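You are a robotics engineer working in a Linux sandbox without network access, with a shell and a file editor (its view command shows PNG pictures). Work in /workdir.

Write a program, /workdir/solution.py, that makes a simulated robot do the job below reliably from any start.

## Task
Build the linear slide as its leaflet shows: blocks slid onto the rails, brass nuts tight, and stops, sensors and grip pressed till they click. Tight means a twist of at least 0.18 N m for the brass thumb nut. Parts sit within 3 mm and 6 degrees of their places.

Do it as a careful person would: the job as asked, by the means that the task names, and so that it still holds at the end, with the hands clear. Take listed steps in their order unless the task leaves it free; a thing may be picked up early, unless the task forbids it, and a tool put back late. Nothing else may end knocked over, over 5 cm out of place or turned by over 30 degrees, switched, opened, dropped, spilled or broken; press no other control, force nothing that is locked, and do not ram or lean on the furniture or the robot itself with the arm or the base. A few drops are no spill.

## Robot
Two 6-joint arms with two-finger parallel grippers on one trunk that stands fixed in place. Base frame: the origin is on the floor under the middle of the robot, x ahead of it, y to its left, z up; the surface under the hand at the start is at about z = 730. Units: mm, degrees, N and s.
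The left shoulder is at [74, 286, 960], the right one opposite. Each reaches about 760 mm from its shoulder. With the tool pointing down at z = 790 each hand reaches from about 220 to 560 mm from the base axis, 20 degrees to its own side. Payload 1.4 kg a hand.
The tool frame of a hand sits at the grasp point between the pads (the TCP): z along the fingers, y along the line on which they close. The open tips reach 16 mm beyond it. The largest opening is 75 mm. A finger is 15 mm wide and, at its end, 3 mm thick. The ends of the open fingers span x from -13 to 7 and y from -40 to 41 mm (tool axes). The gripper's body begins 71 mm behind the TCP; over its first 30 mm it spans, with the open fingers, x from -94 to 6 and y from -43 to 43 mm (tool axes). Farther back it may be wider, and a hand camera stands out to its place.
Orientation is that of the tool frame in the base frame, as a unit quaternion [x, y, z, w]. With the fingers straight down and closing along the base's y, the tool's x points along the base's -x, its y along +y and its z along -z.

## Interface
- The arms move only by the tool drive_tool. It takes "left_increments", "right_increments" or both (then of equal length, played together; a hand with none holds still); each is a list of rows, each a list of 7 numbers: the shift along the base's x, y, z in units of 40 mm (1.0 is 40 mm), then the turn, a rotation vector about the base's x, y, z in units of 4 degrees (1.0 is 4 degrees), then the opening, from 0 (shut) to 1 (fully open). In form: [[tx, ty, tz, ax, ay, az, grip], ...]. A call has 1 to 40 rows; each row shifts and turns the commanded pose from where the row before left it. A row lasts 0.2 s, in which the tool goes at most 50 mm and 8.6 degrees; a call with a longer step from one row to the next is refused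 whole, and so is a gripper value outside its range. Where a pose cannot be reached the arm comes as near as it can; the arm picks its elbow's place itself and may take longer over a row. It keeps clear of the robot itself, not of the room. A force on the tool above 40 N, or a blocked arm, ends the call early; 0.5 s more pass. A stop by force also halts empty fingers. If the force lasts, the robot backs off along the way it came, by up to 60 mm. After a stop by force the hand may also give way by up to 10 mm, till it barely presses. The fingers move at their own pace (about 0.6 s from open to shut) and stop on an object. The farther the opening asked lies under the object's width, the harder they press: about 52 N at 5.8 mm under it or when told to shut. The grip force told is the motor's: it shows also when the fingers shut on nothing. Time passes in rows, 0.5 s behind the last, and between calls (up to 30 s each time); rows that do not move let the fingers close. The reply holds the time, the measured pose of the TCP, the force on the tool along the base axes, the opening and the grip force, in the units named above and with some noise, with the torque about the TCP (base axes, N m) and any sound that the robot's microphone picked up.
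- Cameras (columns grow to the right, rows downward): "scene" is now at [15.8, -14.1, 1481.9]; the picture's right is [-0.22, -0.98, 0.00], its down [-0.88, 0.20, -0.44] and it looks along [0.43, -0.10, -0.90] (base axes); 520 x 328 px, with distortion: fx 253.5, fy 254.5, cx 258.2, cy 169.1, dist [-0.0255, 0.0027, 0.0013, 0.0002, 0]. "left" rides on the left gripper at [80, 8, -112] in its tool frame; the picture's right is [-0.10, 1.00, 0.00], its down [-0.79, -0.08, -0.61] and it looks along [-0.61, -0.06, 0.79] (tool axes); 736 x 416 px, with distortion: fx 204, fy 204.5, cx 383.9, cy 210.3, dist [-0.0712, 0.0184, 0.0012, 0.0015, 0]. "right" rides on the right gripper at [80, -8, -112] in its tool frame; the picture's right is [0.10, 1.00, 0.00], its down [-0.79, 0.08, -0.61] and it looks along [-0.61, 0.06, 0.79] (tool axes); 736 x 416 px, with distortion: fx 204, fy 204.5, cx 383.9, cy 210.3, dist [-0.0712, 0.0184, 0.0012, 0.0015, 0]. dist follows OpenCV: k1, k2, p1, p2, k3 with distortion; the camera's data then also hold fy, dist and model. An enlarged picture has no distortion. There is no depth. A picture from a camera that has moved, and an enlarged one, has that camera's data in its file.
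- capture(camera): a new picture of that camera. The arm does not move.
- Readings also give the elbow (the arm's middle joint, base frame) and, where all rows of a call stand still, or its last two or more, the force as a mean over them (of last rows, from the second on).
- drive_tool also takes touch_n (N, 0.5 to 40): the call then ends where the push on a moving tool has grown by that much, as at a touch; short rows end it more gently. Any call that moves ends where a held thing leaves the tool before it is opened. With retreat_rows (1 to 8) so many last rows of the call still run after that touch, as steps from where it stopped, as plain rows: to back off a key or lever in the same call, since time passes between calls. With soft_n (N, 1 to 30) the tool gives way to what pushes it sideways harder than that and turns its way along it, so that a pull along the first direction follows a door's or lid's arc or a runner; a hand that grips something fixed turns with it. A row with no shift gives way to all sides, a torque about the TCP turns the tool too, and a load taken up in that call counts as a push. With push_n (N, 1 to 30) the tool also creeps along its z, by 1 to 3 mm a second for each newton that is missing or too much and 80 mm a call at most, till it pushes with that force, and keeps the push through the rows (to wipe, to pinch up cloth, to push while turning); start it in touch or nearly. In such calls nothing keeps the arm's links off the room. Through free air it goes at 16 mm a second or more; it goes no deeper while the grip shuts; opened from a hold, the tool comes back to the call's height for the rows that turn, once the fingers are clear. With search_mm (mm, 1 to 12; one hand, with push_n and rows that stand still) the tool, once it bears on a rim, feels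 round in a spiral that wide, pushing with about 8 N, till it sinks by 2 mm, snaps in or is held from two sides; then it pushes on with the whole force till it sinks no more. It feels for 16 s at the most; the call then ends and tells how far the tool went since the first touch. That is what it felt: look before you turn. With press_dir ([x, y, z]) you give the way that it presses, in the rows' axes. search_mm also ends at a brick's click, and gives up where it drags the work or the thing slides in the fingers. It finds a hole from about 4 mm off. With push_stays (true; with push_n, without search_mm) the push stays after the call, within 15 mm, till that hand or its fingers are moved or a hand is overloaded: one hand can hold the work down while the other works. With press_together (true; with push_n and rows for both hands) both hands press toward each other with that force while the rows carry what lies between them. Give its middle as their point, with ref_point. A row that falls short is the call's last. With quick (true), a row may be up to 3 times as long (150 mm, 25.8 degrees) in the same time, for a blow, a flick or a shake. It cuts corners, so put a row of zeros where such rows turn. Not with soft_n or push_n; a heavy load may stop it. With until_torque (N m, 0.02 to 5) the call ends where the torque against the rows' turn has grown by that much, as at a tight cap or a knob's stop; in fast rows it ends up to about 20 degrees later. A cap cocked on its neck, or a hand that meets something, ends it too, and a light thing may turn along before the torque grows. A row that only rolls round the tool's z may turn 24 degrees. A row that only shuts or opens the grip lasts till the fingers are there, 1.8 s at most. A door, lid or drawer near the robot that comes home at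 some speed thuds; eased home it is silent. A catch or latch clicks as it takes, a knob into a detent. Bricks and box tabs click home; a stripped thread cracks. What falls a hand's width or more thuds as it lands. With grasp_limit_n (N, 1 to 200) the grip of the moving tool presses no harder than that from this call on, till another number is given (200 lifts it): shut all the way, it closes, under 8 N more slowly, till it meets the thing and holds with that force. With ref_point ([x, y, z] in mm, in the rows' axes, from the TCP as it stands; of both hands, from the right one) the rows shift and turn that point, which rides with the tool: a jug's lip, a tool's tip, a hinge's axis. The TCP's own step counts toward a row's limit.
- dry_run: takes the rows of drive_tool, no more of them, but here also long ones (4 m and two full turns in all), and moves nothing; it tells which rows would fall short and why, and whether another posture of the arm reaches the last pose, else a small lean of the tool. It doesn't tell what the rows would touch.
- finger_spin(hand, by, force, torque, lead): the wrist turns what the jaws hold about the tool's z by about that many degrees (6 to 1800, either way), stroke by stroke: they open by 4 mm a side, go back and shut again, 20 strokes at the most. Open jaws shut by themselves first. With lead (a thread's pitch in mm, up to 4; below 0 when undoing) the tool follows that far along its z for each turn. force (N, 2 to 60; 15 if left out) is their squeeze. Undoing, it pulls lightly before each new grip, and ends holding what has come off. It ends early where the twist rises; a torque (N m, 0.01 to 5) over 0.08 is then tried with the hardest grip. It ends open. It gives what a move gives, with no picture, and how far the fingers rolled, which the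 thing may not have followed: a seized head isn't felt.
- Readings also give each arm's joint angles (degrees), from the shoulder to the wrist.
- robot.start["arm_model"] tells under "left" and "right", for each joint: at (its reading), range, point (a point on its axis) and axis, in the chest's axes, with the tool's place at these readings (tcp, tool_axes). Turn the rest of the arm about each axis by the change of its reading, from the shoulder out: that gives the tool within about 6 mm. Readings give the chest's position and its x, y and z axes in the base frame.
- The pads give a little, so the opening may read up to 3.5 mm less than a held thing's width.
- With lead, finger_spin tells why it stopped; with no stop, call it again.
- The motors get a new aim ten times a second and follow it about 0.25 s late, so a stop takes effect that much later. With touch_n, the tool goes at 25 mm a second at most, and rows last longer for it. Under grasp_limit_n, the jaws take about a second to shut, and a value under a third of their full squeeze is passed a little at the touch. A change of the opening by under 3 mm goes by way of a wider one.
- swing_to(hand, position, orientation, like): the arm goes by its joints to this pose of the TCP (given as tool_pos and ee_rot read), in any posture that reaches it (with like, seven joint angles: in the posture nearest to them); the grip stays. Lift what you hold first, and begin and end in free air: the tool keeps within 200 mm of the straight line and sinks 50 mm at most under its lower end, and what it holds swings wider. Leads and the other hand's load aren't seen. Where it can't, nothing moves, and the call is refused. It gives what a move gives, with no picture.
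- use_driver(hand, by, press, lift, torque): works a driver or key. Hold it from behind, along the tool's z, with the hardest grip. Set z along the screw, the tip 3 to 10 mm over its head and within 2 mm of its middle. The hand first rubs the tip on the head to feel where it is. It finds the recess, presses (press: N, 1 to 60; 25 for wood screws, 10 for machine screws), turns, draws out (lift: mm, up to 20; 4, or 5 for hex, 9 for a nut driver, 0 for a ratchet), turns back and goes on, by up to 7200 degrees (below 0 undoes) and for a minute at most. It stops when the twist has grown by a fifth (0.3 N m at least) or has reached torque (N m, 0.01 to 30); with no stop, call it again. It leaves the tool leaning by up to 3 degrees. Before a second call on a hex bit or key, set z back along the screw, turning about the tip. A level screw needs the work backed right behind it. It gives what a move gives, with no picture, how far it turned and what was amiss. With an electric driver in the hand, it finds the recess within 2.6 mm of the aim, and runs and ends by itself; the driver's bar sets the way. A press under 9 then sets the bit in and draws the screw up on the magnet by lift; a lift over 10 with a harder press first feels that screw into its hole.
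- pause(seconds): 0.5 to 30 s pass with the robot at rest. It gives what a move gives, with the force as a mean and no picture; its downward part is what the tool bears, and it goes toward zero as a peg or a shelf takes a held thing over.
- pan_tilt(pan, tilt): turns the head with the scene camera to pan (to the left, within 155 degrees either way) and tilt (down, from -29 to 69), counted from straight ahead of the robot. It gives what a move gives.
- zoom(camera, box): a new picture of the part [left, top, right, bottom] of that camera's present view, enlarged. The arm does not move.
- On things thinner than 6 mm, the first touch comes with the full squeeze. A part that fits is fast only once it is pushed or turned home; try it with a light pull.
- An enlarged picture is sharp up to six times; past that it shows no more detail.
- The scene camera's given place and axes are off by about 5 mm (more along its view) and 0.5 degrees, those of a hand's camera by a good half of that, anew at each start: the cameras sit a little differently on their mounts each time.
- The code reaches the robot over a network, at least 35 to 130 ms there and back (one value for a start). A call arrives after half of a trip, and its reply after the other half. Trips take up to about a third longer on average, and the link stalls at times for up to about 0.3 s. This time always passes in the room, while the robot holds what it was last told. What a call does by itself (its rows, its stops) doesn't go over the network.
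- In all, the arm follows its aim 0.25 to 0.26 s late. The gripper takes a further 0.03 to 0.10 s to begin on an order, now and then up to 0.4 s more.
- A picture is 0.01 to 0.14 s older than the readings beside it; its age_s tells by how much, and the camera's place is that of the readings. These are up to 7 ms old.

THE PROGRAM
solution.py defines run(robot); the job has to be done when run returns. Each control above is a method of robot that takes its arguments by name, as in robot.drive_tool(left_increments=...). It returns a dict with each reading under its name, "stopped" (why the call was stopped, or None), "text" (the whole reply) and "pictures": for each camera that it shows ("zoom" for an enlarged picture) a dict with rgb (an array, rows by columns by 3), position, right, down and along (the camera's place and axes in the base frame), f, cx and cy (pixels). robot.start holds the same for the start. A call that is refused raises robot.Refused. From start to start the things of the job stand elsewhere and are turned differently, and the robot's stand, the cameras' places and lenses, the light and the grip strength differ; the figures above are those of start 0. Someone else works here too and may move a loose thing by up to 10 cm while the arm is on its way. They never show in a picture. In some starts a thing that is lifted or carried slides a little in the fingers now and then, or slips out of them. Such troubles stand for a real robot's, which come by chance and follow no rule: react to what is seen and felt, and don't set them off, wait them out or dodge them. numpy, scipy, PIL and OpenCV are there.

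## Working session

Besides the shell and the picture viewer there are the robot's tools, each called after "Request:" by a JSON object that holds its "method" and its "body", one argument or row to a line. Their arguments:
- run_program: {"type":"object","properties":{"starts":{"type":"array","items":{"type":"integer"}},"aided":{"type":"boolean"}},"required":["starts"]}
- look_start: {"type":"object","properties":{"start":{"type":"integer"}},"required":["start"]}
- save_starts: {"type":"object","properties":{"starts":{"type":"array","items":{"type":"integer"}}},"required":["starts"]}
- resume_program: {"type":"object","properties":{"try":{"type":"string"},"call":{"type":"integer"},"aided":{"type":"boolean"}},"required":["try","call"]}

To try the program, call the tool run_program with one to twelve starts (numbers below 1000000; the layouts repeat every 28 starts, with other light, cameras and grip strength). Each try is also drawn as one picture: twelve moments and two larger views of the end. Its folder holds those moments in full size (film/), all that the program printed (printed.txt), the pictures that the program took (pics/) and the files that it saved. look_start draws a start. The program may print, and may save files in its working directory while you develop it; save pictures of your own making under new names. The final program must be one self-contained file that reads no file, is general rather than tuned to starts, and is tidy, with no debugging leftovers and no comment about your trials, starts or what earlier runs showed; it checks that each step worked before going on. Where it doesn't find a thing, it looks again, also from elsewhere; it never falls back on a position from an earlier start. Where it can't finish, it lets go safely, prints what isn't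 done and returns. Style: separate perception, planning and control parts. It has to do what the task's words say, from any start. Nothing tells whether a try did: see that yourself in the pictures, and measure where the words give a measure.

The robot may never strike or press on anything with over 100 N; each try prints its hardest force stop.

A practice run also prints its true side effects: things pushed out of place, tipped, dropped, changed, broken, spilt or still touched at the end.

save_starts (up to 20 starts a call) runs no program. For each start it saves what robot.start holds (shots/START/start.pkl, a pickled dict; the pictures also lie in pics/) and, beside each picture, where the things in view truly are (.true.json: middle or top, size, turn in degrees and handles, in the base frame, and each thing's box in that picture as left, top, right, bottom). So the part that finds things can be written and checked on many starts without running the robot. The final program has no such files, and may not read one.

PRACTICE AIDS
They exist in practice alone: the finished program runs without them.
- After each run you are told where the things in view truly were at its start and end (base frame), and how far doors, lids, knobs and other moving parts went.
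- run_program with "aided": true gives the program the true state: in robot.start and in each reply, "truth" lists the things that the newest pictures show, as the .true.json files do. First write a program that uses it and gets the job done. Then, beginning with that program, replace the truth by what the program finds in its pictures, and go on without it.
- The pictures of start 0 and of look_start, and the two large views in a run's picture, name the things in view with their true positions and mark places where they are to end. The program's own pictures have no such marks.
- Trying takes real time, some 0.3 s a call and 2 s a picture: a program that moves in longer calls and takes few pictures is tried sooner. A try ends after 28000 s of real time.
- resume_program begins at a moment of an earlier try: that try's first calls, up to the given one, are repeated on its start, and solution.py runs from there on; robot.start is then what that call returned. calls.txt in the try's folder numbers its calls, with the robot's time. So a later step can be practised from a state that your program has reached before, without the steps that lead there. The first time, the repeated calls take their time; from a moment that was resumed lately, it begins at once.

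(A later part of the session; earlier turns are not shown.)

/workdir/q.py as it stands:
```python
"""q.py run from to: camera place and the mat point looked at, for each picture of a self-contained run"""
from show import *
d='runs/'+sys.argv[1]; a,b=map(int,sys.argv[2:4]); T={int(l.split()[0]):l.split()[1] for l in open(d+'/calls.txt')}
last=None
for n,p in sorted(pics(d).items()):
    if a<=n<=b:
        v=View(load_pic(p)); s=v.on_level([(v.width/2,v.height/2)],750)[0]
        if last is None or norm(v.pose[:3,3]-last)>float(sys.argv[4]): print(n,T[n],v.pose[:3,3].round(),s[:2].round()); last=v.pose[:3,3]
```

View /workdir/runs/053_start156/film.png

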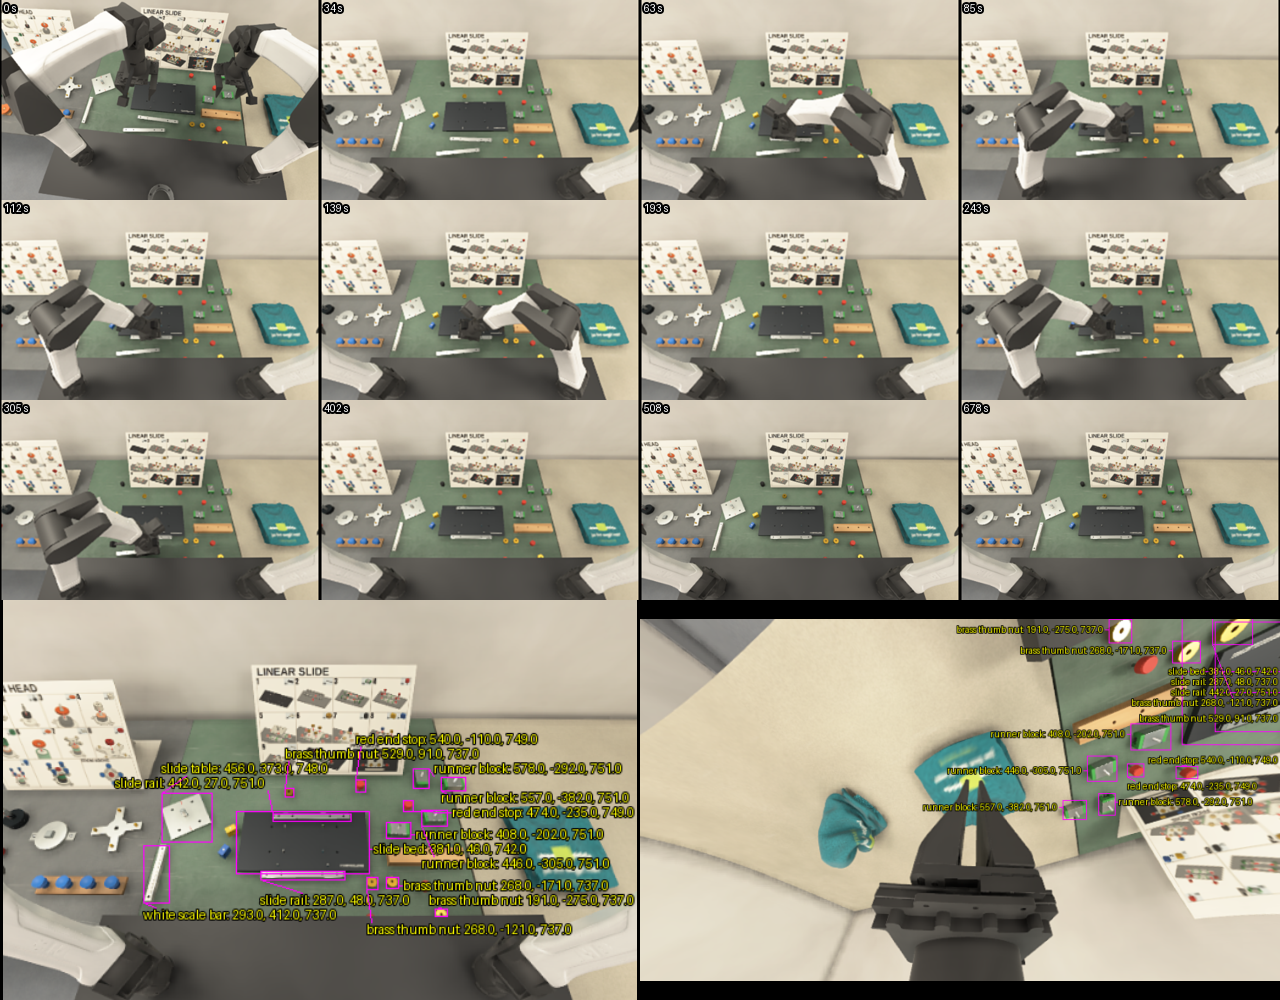

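View /workdir/tmp/ends053.png

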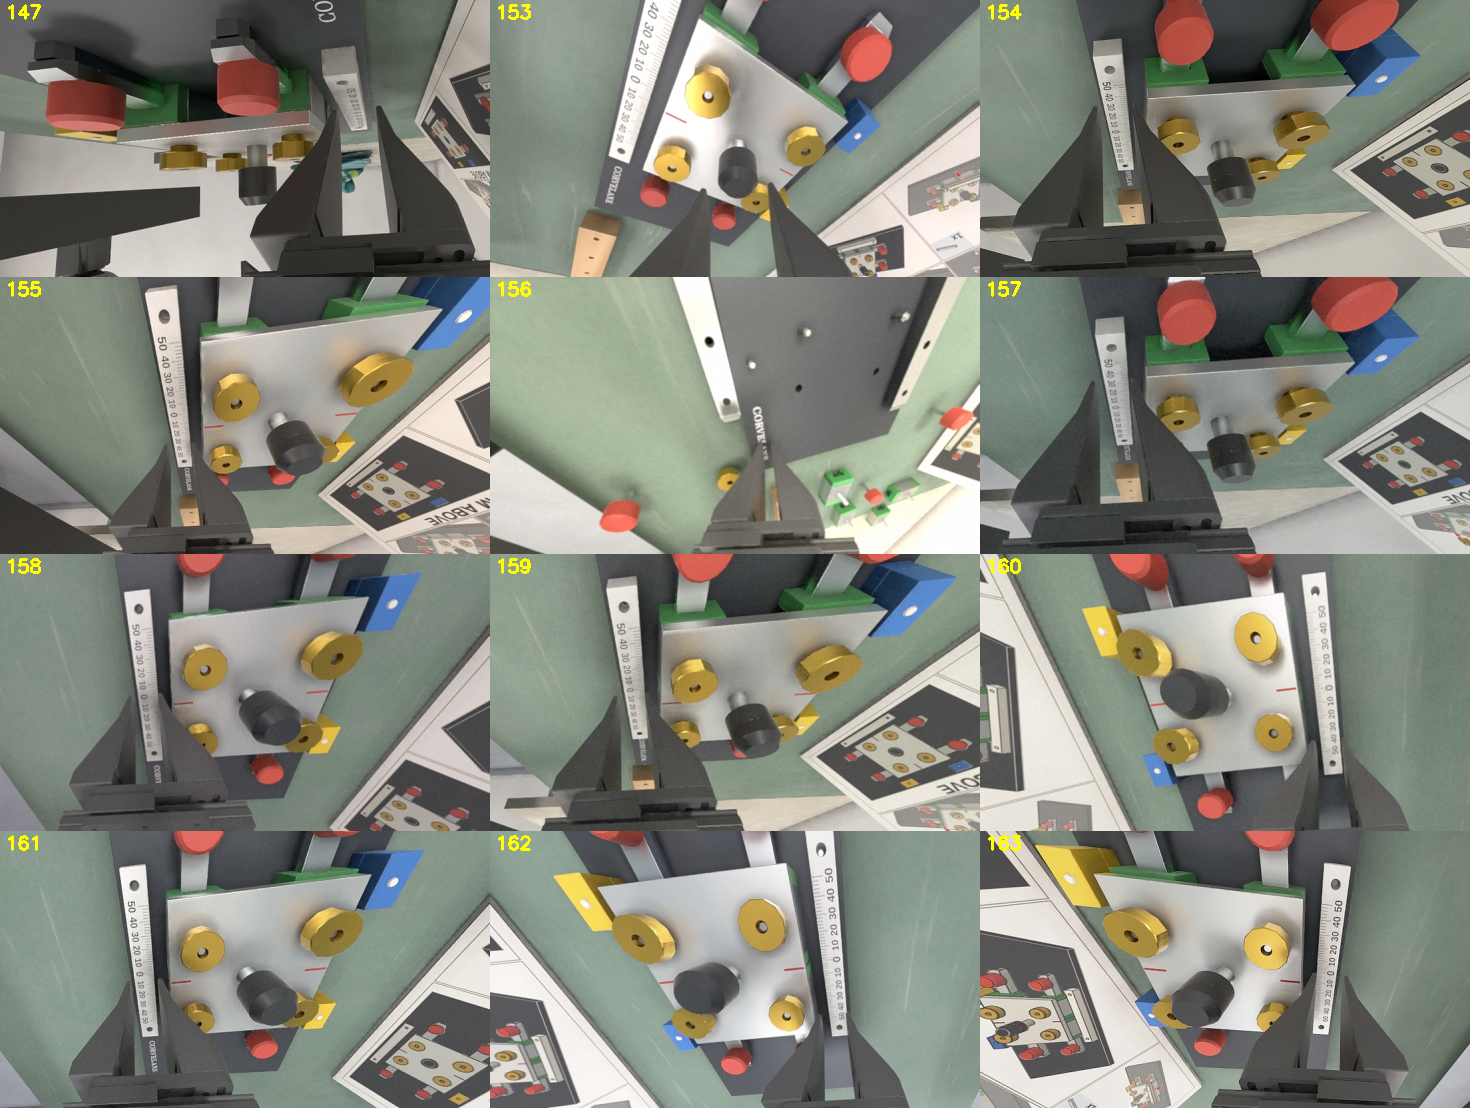

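```bash
cd /workdir && ./P q.py 053_start156 0 362 25 | head -70; cat src/p6_eyes.py
```

```text
3 6.9 [ 126.  518. 1110.] [361. 621.]
4 7.1 [ 125. -517. 1111.] [ 350. -626.]
6 8.5 [  25.    0. 1489.] [505.  -5.]
18 29.8 [ 232.  237. 1027.] [339. 198.]
24 39.0 [ 230. -237. 1027.] [ 341. -244.]
29 46.4 [268. -57. 877.] [272.  37.]
37 54.9 [264. -52. 851.] [271.  52.]
48 74.6 [286. 149. 885.] [277.  55.]
51 78.0 [280. 138. 864.] [270.  41.]
67 96.8 [284. 134. 910.] [272.  39.]
70 106.6 [290. 167. 848.] [285.  43.]
86 132.4 [279. -78. 845.] [281.  42.]
102 157.9 [288. 134. 905.] [282.  41.]
110 166.3 [286. 128. 879.] [281.  38.]
120 178.7 [284. 128. 928.] [280.  37.]
125 199.8 [280. -58. 892.] [286.  49.]
133 208.2 [277. -54. 867.] [285.  54.]
143 220.4 [277. -57. 913.] [288.  55.]
148 236.4 [291. 202. 863.] [287.  46.]
158 251.0 [  25.    0. 1489.] [505.  -5.]
172 273.6 [243.  -1. 865.] [236.  93.]
174 275.8 [244.  -1. 903.] [230. 151.]
180 296.1 [222. 186. 882.] [213. 106.]
188 304.9 [209. 177. 849.] [210. 100.]
193 312.5 [444.  99. 901.] [437.   9.]
205 323.3 [445.  96. 868.] [437.  14.]
212 359.4 [213. -86. 883.] [303.   8.]
214 361.7 [214. -84. 920.] [303. -13.]
217 369.4 [285.  69. 913.] [281.  27.]
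227 380.8 [285.  74. 885.] [279.  37.]
237 393.4 [283.  79. 929.] [281.  37.]
242 409.0 [278. -28. 912.] [285.  51.]
250 417.4 [277. -22. 886.] [285.  54.]
260 429.6 [282. -24. 932.] [289.  56.]
263 439.5 [285. -90. 809.] [288.  42.]
266 442.5 [282. -85. 784.] [284.  30.]
275 456.5 [277.   2. 896.] [281.  55.]
286 468.6 [278.   8. 867.] [280.  62.]
296 481.3 [277.   3. 908.] [283.  89.]
301 497.9 [290. 192. 793.] [287.  59.]
307 507.8 [  25.    0. 1489.] [505.  -5.]
320 547.7 [369. -82. 896.] [308.  12.]
352 660.6 [272.   1. 874.] [286. -66.]


# ---------------------------------------------------------------------------------------------------
# Perception: looking, listening and keeping the world up to date
# ---------------------------------------------------------------------------------------------------

def zoom_box(lens, centre, zoom):
    half = np.array([lens.width, lens.height]) / zoom / 2
    centre = np.clip(centre, half, (lens.width, lens.height) - half)
    return [int(v) for v in (*(centre - half), *(centre + half))]


class Ears:
    """Counts the catches that have clicked home and have not popped open again."""

    def __init__(self):
        self.clicks = self.before = 0

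    def listen(self, reply):
        sounds = reply["text"].partition("heard:")[2].partition("\n")[0]
        self.clicks += sounds.count("snap") + sounds.count("click") - sounds.count("pop")
        sounds and note("HEARD", sounds)  # dev

    def await_click(self):
        self.before = self.clicks

    @property
    def clicked(self):
        return self.clicks > self.before


class Eyes:
    def __init__(self, robot, world, ears):
        self.robot, self.world, self.ears = robot, world, ears

    def _picture(self, camera, box_=None):
        reply = self.robot.capture(camera=camera) if box_ is None else self.robot.zoom(camera=camera, box=box_)
        self.ears.listen(reply)
        return View(reply["pictures"][camera if box_ is None else "zoom"])

    def overview(self, pan=0.0, tilt=58.0, zoom=3.8):
        """A sharp view of the whole mat from the head, or None if there is no mat in sight."""
        world = self.world
        self.robot.pan_tilt(pan=pan, tilt=tilt)
        wide = self._picture("scene")
        if world.bed is None:
            world.outline = mat_outline(wide)
        if world.outline is None:
            return None
        pixels = wide.project(world.rim())
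        size, margin = np.array([wide.width, wide.height]), 5 + 0.3 * max(map(world.verge, PART_KINDS))
        low, high = np.maximum(pixels.min(0) - (margin, 0), 0), np.minimum(pixels.max(0) + (margin, 4), size)
        half = size / zoom / 2
        centres = [np.linspace(a + h, b - h, max(math.ceil((b - a - 5) / (2 * h - 5)), 1))
                   for a, b, h in zip(low, high, half)]
        tiles = [self._picture("scene", zoom_box(wide, centre, zoom)) for centre in itertools.product(*centres)]
        return stitch(wide, tiles, np.r_[low, high], zoom)

    def survey(self, pan=0.0, tilt=58.0):
        """Finds the loose parts anew from the head. Those that the robot hides are taken to be where they were."""
        world, view = self.world, self.overview(pan, tilt)
        if view is None or (world.bed is None and not read_layout(view, world)):
            return
        fixed = [world.bed, *world.fitted()]
        fit = locate(view, fixed[:1], fixed[1:], world.bed.middle, slack(6, (0.4, 0.4, 1)))
        if fit.good():
            view.pose = inv(fit.motion) @ view.pose
        hidden = [part for part in world.loose() if part.middle[0] < 235]
        world.parts, world.stale = world.fitted(), False
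        world.holder = next(iter(Finder(view, world, world.things(world.holder)).find({HOLDER: 1})), world.holder)
        world.parts += Finder(view, world, world.things()).find({kind: world.missing(kind) for kind in PART_KINDS})
        for part in hidden:
            if world.missing(part.kind) and all(norm(p.middle - part.middle) > 20 for p in world.loose(part.kind)):
                world.parts.append(part)
        self._read_bar(view)
        dump("survey", view, world)  # dev

    def _read_bar(self, view):
        for bar in self.world.loose(BAR):
            if view.inside(view.project(bar.middle)) and bar_reads_forward(view, bar.pose) < 0:
                bar.pose = bar.pose @ pose(R=rot_z(math.pi))

    def look(self, arm, at=None, span=None):
        """A view from a hand: the whole picture, or one that is span mm high at a point."""
        box_ = None
        if at is not None:
            lens = arm.lens
            lens.pose = arm.pose @ arm.mount
            box_ = zoom_box(lens, lens.project(at), np.clip(lens.height / (span * lens.scale_at(at)), 1.3, 5))
        view = self._picture(arm.hand, box_)
        view.pose = arm.pose @ arm.mount
        return view

    def _around(self, arm, things):
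        return [Body(gripper_shape(round(arm.width)), arm.pose, 1.5), TRUNK, *self.world.things(*things)]

    def find_fingers(self, arm):
        """Learns where the camera sits on the hand from how it sees the open fingers."""
        view = self.look(arm, apply(arm.pose, (0, 0, 0)), 75)
        fingers = Body(gripper_shape(round(arm.width, 1)), arm.pose)
        fit = locate(view, [fingers], [], arm.pose[:3, 3], slack((2.5, 2.5, 5), 0.2, view.pose))
        note("fingers", arm.hand, fit.support, fit.count, arm.pose[:3, :3].T @ fit.twist[:3])  # dev
        if fit.good(0.7):
            arm.mount = inv(arm.pose) @ inv(fit.motion) @ view.pose
        return fit.good(0.85)

    def _fit(self, arm, view, things, cov):
        """Fits things to a hand's view: their middle, the arm's rates there, the misfit to expect, and the fit."""
        about = np.mean([thing.middle for thing in things], 0)
        rates = arm.calibration.rates(arm.q, about)
        depth = np.r_[about - view.pose[:3, 3], 0, 0, 0] * 0.15 / max(thing.kind.size for thing in things)
        expected = rates @ arm.calibration.cov @ rates.T + cov + np.outer(depth, depth)
        return about, rates, expected, locate(view, things, self._around(arm, things), about, expected)

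    def observe(self, arm, view, things, own=FIXED, doubt=FIXED, least=0.6):
        """Takes in a good fit of things. The misfit is shared out between the arm, their own slack and a doubt."""
        about, rates, expected, fit = self._fit(arm, view, things, own + doubt)
        note("  see", things[0].kind.name, len(things), "%.2f %d" % (fit.support, fit.count), fit.twist[:3], fit.twist[3:] / DEG, "chi %.0f" % (fit.twist @ np.linalg.solve(expected, fit.twist)))  # dev
        dump("see", view, [Thing(t.kind, fit.motion @ t.pose) for t in things], self._around(arm, things)[1:], arm.pose, arm.width)  # dev
        if not fit.good(least) or fit.twist @ np.linalg.solve(expected, fit.twist) > 80:
            return False
        arm.calibration.learn(rates, expected, -fit.twist, fit.cov)
        arm.carry_along()
        view.pose = arm.pose @ arm.mount
        if own is not FIXED:
            twist = own @ np.linalg.solve(expected, fit.twist)
            for thing in things:
                thing.pose = motion_about(about, twist) @ thing.pose
        return True

    def screened(self, arm, part):
        """Whether the trunk hides much of a part from a hand's camera."""
        return TRUNK.shape.hides((arm.pose @ arm.mount)[:3, 3], apply(part.pose, part.shape.corners), 3).mean() > 0.3

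    def _rethink(self, arm, view, part):
        """Tries the other ways in which a part can lie; tells whether one of them fits the view better."""
        world, around = self.world, self._around(arm, [part])
        seen = None
        if part.kind is RAIL:
            seen = rolled_over(view, world, part, around)
        elif len(part.kind.rests) > 1:
            seen = Finder(view, world, world.things(part), around[:1]).other_way_up(part)
        if seen is not None:
            part.pose = seen
        return seen is not None

    def spot(self, arm, part):
        """Takes a close look at a loose part; False if it is not where it was thought to be."""
        view = self.look(arm, part.middle, 70 + part.kind.size / 2)
        if self._rethink(arm, view, part):
            raise Trouble(f"the {part.kind.name} lies otherwise than it seemed")
        flat, leaning = slack((3, 3, 0.15), (0.1, 0.1, 4 * bool(part.kind.folds))), slack((3, 3, 1.5), (3, 3, 8))
        tries = [(flat, 0.7), (leaning, 0.66)]
        off = twist_between(settled(part, self.world), part.pose)
        if norm(off[3:]) > 1.5 * DEG or off[2] > 3 or abs(part.pose[2, 2]) < 0.99:
            del tries[0]
        if part.kind.size > 100 and self.world.touched(part, 8):
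            tries = [(own, 0.85) for own, _ in tries] + [(slack(5, 8), 0.66)]
        if any(self.observe(arm, view, [part], own, least=least) for own, least in tries):
            return True
        self.world.misses.append(part.middle)
        return False

    def see_bed(self, arm, view):
        """Takes bearings from the bed and what is fixed on it. A poor fit may mean that the bed has been pushed."""
        world, bed, carriage = self.world, self.world.bed.pose, self.world.carriage()
        fixed, doubt = [world.bed] + [part for part in world.fitted() if part not in carriage], slack(0.1, 0.03)
        if self.observe(arm, view, fixed, doubt=doubt, least=0.8):
            return True
        better = max(self._fit(arm, view, fixed, doubt)[-1].support + 0.12, 0.68)
        if not self.observe(arm, view, fixed, slack((4, 4, 0), (0, 0, 2)), doubt, better):
            return self.observe(arm, view, fixed, doubt=doubt, least=0.55)
        note("BEDMOVE", twist_between(bed, world.bed.pose) * (1, 1, 1, 57, 57, 57))  # dev
        for part in carriage:
            part.pose = world.bed.pose @ inv(bed) @ part.pose
        return True

    def see_slide(self, arm, view):
        """As see_bed, and then sees where the carriage stands."""
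        world, seen = self.world, self.see_bed(arm, view)
        for table in world.fitted(TABLE):
            near, far = (slack((play, 0.3, 0.02), (0.01, 0.01, 1), world.bed.pose) for play in (3, 12))
            seen |= (self.observe(arm, view, world.with_rider(table), near, least=0.7)
                     or self.observe(arm, view, world.carriage(), far, least=0.6))
            for block in world.fitted(BLOCK):
                stud = np.sign(apply(inv(table.pose), block.middle)) * (BLOCK_X, RAIL_Y, 0)
                world.run_along(block, apply(inv(world.bed.pose) @ table.pose, stud)[0])
        return seen

    def see_runners(self, arm, view):
        """As see_slide, and also sees where each block stands whose stud is bare."""
        world, seen = self.world, self.see_slide(arm, view)
        bed, play = world.bed.pose, 0.8 if world.fitted(TABLE) else 3
        for block in world.fitted(BLOCK):
            bare = seen and len(world.with_rider(block)) == 1
            at = self.measure(arm, view, block, slack((play, 0.3, 0.05), 0.1, bed), 4) if bare else None
            if at is not None:
                world.run_along(block, *apply(inv(bed), at[:3, 3])[:2])
        return seen

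    def height_of(self, arm, part):
        """How far a part stands above the place on the slide where it should be; None if it is not there."""
        for span in (90 + part.kind.size * 0.6, 260):
            view = self.look(arm, part.middle, span)
            self.see_slide(arm, view)
            play = 1.5 if part.kind in (TABLE, GRIP) else 0.4
            seen = self.measure(arm, view, part, slack((play, play, 2), (1, 1, play * bool(part.kind.folds))))
            if seen is not None:
                note(" seated", part.kind.name, twist_between(part.pose, seen)[:3] @ rot_z(heading_of(arm.pose)), tilt_of(seen) / DEG)  # dev
                part.pose = shifted(part.pose, twist_between(part.pose, seen)[:3] * (play > 1, play > 1, 0))
                return seen[2, 3] - part.pose[2, 3]
        return None

    def turn_left(self, arm, nut):
        """How far a nut has still to be turned, from the gap under it."""
        view = self.look(arm, nut.middle, 110)
        self.see_slide(arm, view)
        seen = self.measure(arm, view, nut, slack((0.7, 0.4, 1.5), (0.3, 0.3, 0), self.world.bed.pose))
        if seen is None:
            raise Lost(nut, "is not on its stud")
        gap = seen[2, 3] - self.world.ground(nut.middle)
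        nut.pose = pose(seen[:3, 3] + max(-gap, 0) * UP, nut.pose[:3, :3])
        note(" gap %.2f" % gap)  # dev
        return gap / PITCH * 2 * math.pi

    def nuts_off(self, arm):
        """How far along the bed each nut, and so each block, stands from its place; a row for each rail."""
        world = self.world
        table, nuts = world.fitted(TABLE)[0], world.fitted(NUT)
        view = self.look(arm, table.middle, 190)
        self.see_slide(arm, view)
        for nut in nuts:
            seen = self.measure(arm, view, nut, slack((0.8, 0.4, 0.2), (0.1, 0.1, 0), world.bed.pose))
            nut.pose = nut.pose if seen is None else shifted(nut.pose, (seen - nut.pose)[:3, 3] * (1, 1, 0))
        places = apply(inv(world.bed.pose), [nut.middle for nut in nuts])
        offs = np.sort(places[np.argsort(places[:, 1]), 0].reshape(2, 2)) - (-BLOCK_X, BLOCK_X)
        note(" square", offs.ravel(), world.along(table), wrap(yaw_of(inv(world.bed.pose) @ table.pose), math.pi) / DEG)  # dev
        return offs

    def see_holder(self, arm, view):
        holder, cov = self.world.holder, slack((3, 3, 0.15), (0.1, 0.1, 1))
        if not (self.observe(arm, view, [holder], cov) or self.observe(arm, self.look(arm), [holder], cov)):
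            self.world.stale = True
            raise Trouble("the holder is not where it was seen")
        view.pose = arm.pose @ arm.mount
        return True

    def measure(self, arm, view, part, cov, likely=math.inf):
        """The pose of a part in a view whose own pose is known, or None. An unlikely shift needs more edges."""
        fit = locate(view, [part], self._around(arm, [part]), part.middle, cov)
        note("  measure", part.kind.name, "%.2f %d" % (fit.support, fit.count), fit.twist[:3], fit.twist[3:] / DEG)  # dev
        dump("measure", view, [Thing(part.kind, fit.motion @ part.pose)], self._around(arm, [part])[1:], arm.pose, arm.width)  # dev
        return fit.motion @ part.pose if fit.good(0.6, 15 if norm(fit.twist[:3]) < likely else 50) else None

    def orient(self, arm):
        """The first look from a hand, whose pose may be some degrees off."""
        view, world = self.look(arm), self.world
        things = world.things(world.leaflet)
        about = world.bed.middle
        rates = arm.calibration.rates(arm.q, about)
        expected = rates @ arm.calibration.cov @ rates.T
        fits = []
        for roll in (0, -3, 3, -6, 6):
            first = motion_about(view.pose[:3, 3], np.r_[0, 0, 0, view.pose[:3, 2] * roll * DEG])
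            fit = locate(view, [thing.moved(first) for thing in things], self._around(arm, things), about, expected)
            fits.append((fit.support, twist_between(pose(about), fit.motion @ first @ pose(about))))
            if fit.support > 0.75:
                break
        support, twist = max(fits, key=lambda pair: pair[0])
        note("orient", arm.hand, [round(f[0], 2) for f in fits], twist[:3], twist[3:] / DEG)  # dev
        if support < 0.5:
            return False
        arm.calibration.learn(rates, expected, -twist, expected * 0.03)
        view.pose = arm.pose @ arm.mount
        return self.observe(arm, view, things, doubt=slack(2, 0.3), least=0.5)

    def see_held(self, arm, view, loose=1.0):
        """Measures how the held part sits in the fingers."""
        part = arm.held
        about = apply(arm.pose, PINCH)
        cov = slack(np.array([1.5, 0.5, 1.5]) * loose, np.array([0.7, 3, 1.0]) * loose, arm.pose)
        spin = np.r_[0, 0, 0, part.pose[:3, 2]]
        if part.kind.folds == 0:
            cov = cov - 0.99 * np.outer(cov @ spin, cov @ spin) / (spin @ cov @ spin)
        elif part.kind is TABLE or arm.width < 8:
            cov = cov + np.outer(spin, spin) * (3 * DEG) ** 2
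        fit = locate_part(view, part, self._around(arm, [part]), about, cov)
        note("  held", part.kind.name, "%.2f %d" % (fit.support, fit.count), fit.twist[:3] @ arm.pose[:3, :3], fit.twist[3:] @ arm.pose[:3, :3] / DEG)  # dev
        dump("held", view, [Thing(part.kind, fit.motion @ part.pose)], self._around(arm, [part])[1:], arm.pose, arm.width)  # dev
        if fit.good(0.62, 15):
            part.pose = fit.motion @ part.pose
            arm.in_hand = inv(arm.pose) @ part.pose
            return True
        return loose < 3 and self.see_held(arm, view, 3.5)

    def search(self, arm, view):
        """Looks in a hand's view for parts that are missing."""
        world = self.world
        finder = Finder(view, world, world.things(), self._around(arm, [])[:1])
        found = finder.find({kind: world.missing(kind) for kind in PART_KINDS})
        found = [part for part in found
                 if all(norm((twin.middle - part.middle)[:2]) > 14 for twin in world.loose(part.kind))]
        world.parts += found
        for part in found:
            if part.kind is BAR:
                self._read_bar(view)
            elif part.score < 0.85:
                self._rethink(arm, view, part)
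        note("search", arm.hand, [brief(t) for t in found])  # dev
```

```bash
cd /workdir && sed -n 1,130p src/p4_find.py; sed -n 300,520p src/p4_find.py
```

```text
# ---------------------------------------------------------------------------------------------------
# Perception: finding things
# ---------------------------------------------------------------------------------------------------

MAT_RGB = np.array([92.0, 108.0, 95.0])
ROBOT = Kind("robot", 1, "", 1, Shape().prism(rectangle(325, 890, 792), rectangle(325, 890, 859), UNSEEN, UNSEEN),
             [box(300, 876, 798, 853)] + [drum(49, 840, 1000, 60, a * 300) for a in SIGNS])


class Thing(Body):
    """A thing in the room. A part is fitted once it sits in its place in the slide."""

    def __init__(self, kind, at, score=1.0):
        super().__init__(kind.shape, at)
        self.kind, self.score, self.fitted = kind, score, False

    @property
    def middle(self):
        return apply(self.pose, self.kind.middle)

    @property
    def top(self):
        return apply(self.pose, self.shape.corners)[:, 2].max()

    @property
    def shoulder(self):
        """The height of the top of its main body."""
        return self.middle[2] + self.kind.volumes[0][5]

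    @property
    def tottery(self):
        """Whether it stands on a pin, so that the least touch would topple it."""
        return self.kind is STOP and tilt_of(self.pose) < 0.3 and not self.fitted

    def covers(self, point):
        """Whether a point lies over or under the thing."""
        return self.distance(np.r_[point[:2], self.middle[2]]) < 0

    def gaps(self, tools, balls):
        """For each pose of a tool the least distance of its balls from the thing."""
        return (self.distance(apply_all(tools, balls[:, :3])) - balls[:, 3]).min(1)

    def distance(self, points):
        """Signed distance of points from the thing."""
        local = apply(inv(self.pose), points)
        nearest = np.inf
        for volume in self.kind.volumes:
            beyond = np.abs(local - volume[:3]) - volume[3:6]
            x, y, z = beyond[..., 0], beyond[..., 1], beyond[..., 2]
            flat = np.hypot(np.maximum(x, 0), np.maximum(y, 0)) + np.minimum(np.maximum(x, y), 0) - volume[6]
            nearest = np.minimum(nearest, np.hypot(np.maximum(flat, 0), np.maximum(z, 0))
                                 + np.minimum(np.maximum(flat, z), 0))
        return nearest


TRUNK = Thing(ROBOT, np.eye(4))
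TRUNK.blur = 3.0


class World:
    """What is known of the room. It is stale once there is a sign that things have moved."""

    def __init__(self):
        self.bed = self.holder = self.leaflet = self.outline = None
        self.parts, self.misses, self.sought = [], [], set()
        self.stale = False

    def things(self, *without):
        return [t for t in (self.bed, self.holder, self.leaflet, *self.parts) if t is not None and t not in without]

    def loose(self, kind=None):
        return [part for part in self.parts if not part.fitted and kind in (None, part.kind)]

    def fitted(self, kind=None):
        return [part for part in self.parts if part.fitted and kind in (None, part.kind)]

    def carriage(self):
        return [part for part in self.fitted() if part.kind in (BLOCK, TABLE, NUT, GRIP)]

    def along(self, part):
        """A part's place along the bed."""
        return apply(inv(self.bed.pose), part.middle)[0]

    def with_rider(self, part):
        """A block with its nut, or the table with its grip."""
        riders = self.fitted(NUT if part.kind is BLOCK else GRIP)
        return [part] + [rider for rider in riders if norm((rider.middle - part.middle)[:2]) < 10]

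    def run_along(self, block, x, y=None):
        """Notes where on its rail a block stands."""
        y = apply(inv(self.bed.pose), block.middle)[1] if y is None else y
        spot = apply(self.bed.pose, (x, math.copysign(np.clip(abs(y), RAIL_Y - 0.6, RAIL_Y + 0.6), y), 0))
        for part in self.with_rider(block):
            part.pose = shifted(part.pose, (spot - part.middle) * (1, 1, 0))

    def missing(self, kind):
        return kind.count - sum(thing.kind is kind for thing in self.things())

    def touched(self, part, margin):
        """Whether a part comes within a margin of another thing."""
        return any(thing.gaps(part.pose[None], part.kind.balls)[0] < margin for thing in self.things(part))

    def doubts(self, part):
        """How often a close look has lately failed to make out a part at this one's place."""
        return sum(norm(place - part.middle) < 25 for place in self.misses)

    def rim(self):
        return np.c_[self.outline[:, 0], np.full(len(self.outline), MAT_Z)]

    def on_mat(self, point):
        """How far a point lies within the mat's outline."""
        return cv2.pointPolygonTest(self.outline, (float(point[0]), float(point[1])), True)

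    def verge(self, kind):
        """How far beside the mat parts of a kind are looked for. Round ones that have gone missing may have rolled."""
        return 30 if kind not in self.sought else 70 if kind.folds else 180

    def ground(self, point):
        """The height of the firm, flat surface at a place."""
        level = MAT_Z
        for thing in (self.bed, self.holder, *self.fitted(TABLE)):
            if thing is not None and thing.covers(point):
                level = max(level, thing.shoulder)
        return level


def locate_part(view, part, others, about, cov):
    """As locate. A long part fits fairly well anywhere along itself, so other places along it are tried too."""
    if own.support > 0.97:
        return None
    level = -math.atan2(rail.pose[2, 1], rail.pose[2, 2])
    evidence, fit, at = max((fitted(turned(rail.pose, rail.pose[:3, 0] * (level + roll * DEG), rail.middle))
                             for roll in (0, 74, -74, 90, -90, 180)), key=lambda rival: rival[0])
    if evidence < least + 10 or not fit.good(0.86, 100) or norm(twist_between(rail.pose, at)[3:]) < 22 * DEG:
        return None
    if abs(at[2, 0]) > 0.05:
        return at
    return placed(view, world, RAIL, RAIL.resting(at[:3, :3]), 0, view.project(apply(at, RAIL.middle)))


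class Finder:
    """Explains the coloured patches of a view by things that rest on the mat or on the bed."""

    def __init__(self, view, world, known, screens=()):
        self.view, self.world, self.masks = view, world, colour_masks(view)
        over = over_mat(view, world, 0)
        self.masks["light"] &= over | self.masks["white"]
        self.masks["steel"] &= over
        self.others = [TRUNK, *screens]
        self.unknown = hidden_by(view, self.others)
        for mask in self.masks.values():
            mask &= ~self.unknown
        for thing in known:
            if thing is world.leaflet:
                self._blank_out(thing)
            elif thing.in_view(view):
                self._account_for(thing)

    def _blank_out(self, leaflet):
        """Ignores the leaflet's paper, and its coloured pictures but for the strip before which a part may stand."""
        paper, pictures = (hidden_by(self.view, [Body(leaflet.shape, raised(leaflet.pose, rise))]) for rise in (0, 40))
        for colour, mask in self.masks.items():
            mask &= ~(paper & pictures if colour in ("red", "yellow", "blue", "green", "dark") else paper)
        self.unknown |= paper

    def _account_for(self, thing):
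        covered = silhouette(self.view, thing)
        for colour in thing.kind.colours + GRIP.colours:
            self.masks[colour] &= ~covered
        if thing.kind is BED and covered.any():
            covered &= self.view.rgb[..., 1] < 1.5 * np.median(self.view.rgb[covered][:, 1])
        for colour in RAIL.colours:
            self.masks[colour] &= ~covered
        if thing.kind.size < 100:
            self.unknown |= covered
        self.others.append(thing)

    def find(self, wanted):
        """The best things of each kind, up to the numbers wanted. Clear cases are settled before doubtful ones."""
        found = []
        for least, colour in itertools.product((0.84, 0.66), dict.fromkeys(c for k in wanted for c in k.colours)):
            kinds = [kind for kind in wanted if colour in kind.colours]
            if any(sum(thing.kind is kind for thing in found) < wanted[kind] for kind in kinds):
                found += self._sweep(colour, kinds, least)
        found.sort(key=lambda thing: -thing.score)
        return [thing for kind, count in wanted.items() for thing in [t for t in found if t.kind is kind][:count]]

    def other_way_up(self, part):
        """The pose of a part that, seen from close by, clearly lies otherwise than was thought; else None."""
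        view, world, kind = self.view, self.world, part.kind

        def match(at, reach):
            return max((self._match(colour, kind, at, reach) for colour in kind.colours), key=lambda m: m[0])

        def fitted(at, cov):
            """The support of a pose after fitting, the weight of the evidence for it, and that pose."""
            fit = locate(view, [Thing(kind, at)], self.others, apply(at, kind.middle), cov)
            support, at = fit.support * fit.good(0, max(edges / 2, 25)), fit.motion @ at
            agreement = max(match(at, 0)[0], 0) if support > 0.7 else 0
            support > 0.86 and note("  rival", "%.2f %d %.2f" % (support, fit.count, agreement), brief(Thing(kind, at)), level=2)  # dev
            return support, fit.count * (support - 0.7 - 0.04 * (tilt_of(at) > 0.3)) * agreement ** 2, at

        def best_of(poses, cov):
            shifts = [match(placed(view, world, kind, at, 0, pixel), 0.3)[2] for at in poses]
            fits = [fitted(placed(view, world, kind, at, 0, pixel + shift), cov) for at, shift in zip(poses, shifts)]
            rivals = [fit[1:] for fit in fits if fit[0] > max(own + 0.06, 0.86)]
            return max([(max(evidence, 2), None), *rivals], key=lambda rival: rival[0])[1]

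        pixel, resting = view.project(part.middle), slack((2.5, 2.5, 1), (0.5, 0.5, 9))
        edges = edge_samples(view, [part], self.others)[2].sum()
        own, evidence, _ = fitted(part.pose, resting)
        note("  own %.2f %d" % (own, edges), level=1)  # dev
        if own > 0.89:
            return None
        poses = [pose(R=rot_z(yaw)) @ rest for rest in kind.rests for yaw in kind.yaws(rest, 30)]
        found = best_of(poses, resting)
        may_lean = (own < 0.7 and world.doubts(part)) or (max(own, part.score) < 0.85 and world.touched(part, 8))
        if found is None and may_lean:
            tips = [rot(axis * 22 * DEG) for axis in circle(1, 0, count=5)]
            return best_of([kind.resting(tip @ at[:3, :3]) for at in poses for tip in tips], slack((2.5, 2.5, 2), 8))
        return found

    def _sweep(self, colour, kinds, least):
        """The things with at least this score that explain the patches of one colour."""
        for pixels in itertools.islice(blobs(self.masks[colour], 20), 25):
            for _ in range(4):
                pixels = pixels[self.masks[colour][pixels[:, 1], pixels[:, 0]]]
                thing = self._explain(colour, pixels, kinds) if len(pixels) >= 20 else None
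                if thing is None or thing.score < least or not self._credible(thing):
                    break
                self._account_for(thing)
                if self.world.doubts(thing) < 4:
                    yield thing

    def _credible(self, thing):
        """Whether a find can be believed where it lies. The mat's rim looks much like a rail."""
        world, within = self.world, self.world.on_mat(thing.middle)
        if world.leaflet is not None and world.leaflet.distance(thing.middle) < 4:
            return False
        if thing.kind is RAIL and thing.score < 0.88:
            return within > 8
        return within > -(world.verge(thing.kind) if thing.score > 0.76 else 30)

    def _explain(self, colour, pixels, kinds):
        view = self.view
        pixel = pixels[np.argmin(np.sum((pixels - pixels.mean(0)) ** 2, 1))]
        spot = view.on_level([pixel], MAT_Z + 20)[0]
        area, beside = len(pixels) / view.scale_at(spot) ** 2, -self.world.on_mat(spot)
        things = []
        for kind in kinds:
            if not 1.2 * kind.size < area < 3 * kind.size ** 2 or beside > self.world.verge(kind) + 15:
                continue
            for rest in kind.rests:
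                guesses = []
                for yaw in self._yaws(kind, rest, pixels):
                    at = placed(view, self.world, kind, rest, yaw, pixel)
                    score, _, shift = self._match(colour, kind, at, 0.55)
                    guesses.append((score, placed(view, self.world, kind, rest, yaw, pixel + shift)))
                guesses.sort(key=lambda guess: -guess[0])
                things += [Thing(kind, at, score) for score, at in guesses[:2] if score > 0.3]
        floor = max([thing.score for thing in things], default=0) - 0.25
        things = [self._refined(colour, thing) for thing in things if thing.score > floor]
        return max(things, key=lambda thing: thing.score, default=None)

    def _yaws(self, kind, rest, pixels):
        if kind.size < 100:
            return kind.yaws(rest, 20)
        spots = self.view.on_level(cv2.convexHull(pixels.astype(np.int32)), MAT_Z + 12)[:, :2]
        return cv2.minAreaRect(spots.astype(np.float32))[2] * DEG + kind.yaws(rest, 90)

    def _match(self, colour, kind, at, reach):
        """Agreement of a kind's colour pattern with the view, its share in sight, and its best shift in pixels."""
        view, middle = self.view, apply(at, kind.middle)
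        size = kind.size * view.scale_at(middle)
        shrink = min(1.5, (50 if kind.size < 100 else 130) / size)
        half, pad = int(0.75 * size * shrink) + 5, int(reach * size * shrink)
        centre, to_camera = view.project(middle), inv(view.pose) @ at
        patches = [(apply(to_camera, corners), tint) for corners, tint in kind.shape.patches]
        paint = np.zeros((2 * half + 1,) * 2, np.uint8)
        for local, tint in sorted(patches, key=lambda patch: (patch[1] != 0, -norm(patch[0].mean(0)))):
            fill(paint, (view.pixels(local) - centre) * shrink + half, tint + 2)
        sure = cv2.erode((paint == 3).astype(np.float32), np.ones((3, 3)))
        ring = cv2.dilate((paint > 0).astype(np.float32), np.ones((7, 7))) * (paint == 0)
        other = cv2.erode((paint == 1).astype(np.float32), np.ones((2, 2)))
        pattern = (sure / (sure.sum() + 1) - 0.6 * ring / (ring.sum() + 1) - 0.4 * other / (other.sum() + 25))
        window = np.array([[shrink, 0, half + pad - centre[0] * shrink], [0, shrink, half + pad - centre[1] * shrink]])
        x, y = np.clip(centre - (half + pad) / shrink - 2, 0, (view.width - 2, view.height - 2)).astype(int)
        crop = np.s_[y:y + int(2 * (half + pad) / shrink) + 6, x:x + int(2 * (half + pad) / shrink) + 6]
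        window[:, 2] += (x * shrink, y * shrink)
        signs = np.where(self.masks[colour][crop], 1, self.unknown[crop] - 1.0).astype(np.float32)
        signs = cv2.warpAffine(signs, window, (2 * (half + pad) + 1,) * 2)
        _, score, _, (x, y) = cv2.minMaxLoc(cv2.matchTemplate(signs, pattern, cv2.TM_CCORR))
        known = signs[y:y + len(paint), x:x + len(paint)] != 0
        weight = max(np.abs(pattern)[known].sum(), 0.6 * np.abs(pattern).sum())
        return score / weight, sure[known].sum() / (sure.sum() + 1), np.array([x - pad, y - pad]) / shrink

    def _refined(self, colour, guess):
        kind, upright = guess.kind, tilt_of(guess.pose) < 0.1
        cov = slack((1.5 + kind.size / 60,) * 2 + (0,), (0, 0, 9 if kind.size < 100 else 2))
        fit = locate_part(self.view, guess, self.others, guess.middle, cov)
        if kind in (RAIL, BAR, TABLE) and fit.support < 0.93 and self.world.touched(guess, 8):
            # It may lie across the things that it is close to.
            depth = np.r_[unit(guess.middle - self.view.pose[:3, 3]) * 15, 0, 0, 0]
            cov = cov + slack(0, (6, 6, 0)) + np.outer(depth, depth)
            screens = [other for other in self.others if other not in self.world.things()]
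            propped = locate_part(self.view, guess, screens, guess.middle, cov)
            lowest = apply(propped.motion @ guess.pose, kind.shape.corners)[:, 2].min() - MAT_Z
            fit = propped if propped.support > fit.support + 0.06 and -4 < lowest < 60 else fit
        at = fit.motion @ guess.pose
        agreement, share, _ = self._match(colour, kind, at, 0)
        doubt = 0 if upright else {STOP: 0.0, GRIP: 0.2}.get(kind, 0.06)
        return Thing(kind, at, (agreement + fit.support) / 2 - doubt - max(0.65 - share, 0))


def bar_reads_forward(view, at):
    """Above 0 if the scale bar's figures, its darkest marks, lie on the side of its -y."""
    across = np.arange(-5.5, 5.6, 0.5)
    grid = np.stack(np.meshgrid(np.arange(-52, 52, 0.5), across, [14.0]), -1)[:, :, 0]
    face = cv2.remap(view.rgb, view.project(apply(at, grid)).astype(np.float32), None, cv2.INTER_LINEAR).mean(2)
    darkness = np.percentile(face, 90, axis=1) - np.percentile(face, 15, axis=1)
    return -float(darkness @ np.sign(across) / (darkness.sum() + 1e-6))


def read_layout(view, world):
    """Finds the bed and the leaflet. The view's pose is corrected so that the bed lies flat and the trunk in place."""
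    rim = view.project(world.rim())
    world.leaflet = find_leaflet(view, world)
    beds = Finder(view, world, world.things()).find({BED: 1})
    if not beds:
        return False
    ways = [Thing(BED, beds[0].pose @ pose(R=rot_z(yaw))) for yaw in (0, math.pi)]
    fits = [locate(view, [bed], [], bed.middle, slack((4, 3, 7), (0.5, 0.5, 1))) for bed in ways]
    bed, fit = max(zip(ways, fits), key=lambda pair: pair[1].support)
    seen = fit.motion @ bed.pose
    flat = flat_pose(seen[0, 3], seen[1, 3], MAT_Z, yaw_of(seen))
    view.pose = flat @ inv(seen) @ view.pose
    trunk = locate(view, [TRUNK], [], TRUNK.middle, slack((8, 0, 0), (0, 0, 0.7)))
    back = inv(trunk.motion) if trunk.good(0.75, 150) else np.eye(4)
    world.bed, view.pose = Thing(BED, back @ flat), back @ view.pose
    world.outline = view.on_level(rim, MAT_Z)[:, None, :2].astype(np.float32)
    world.leaflet = find_leaflet(view, world)
    return True
```

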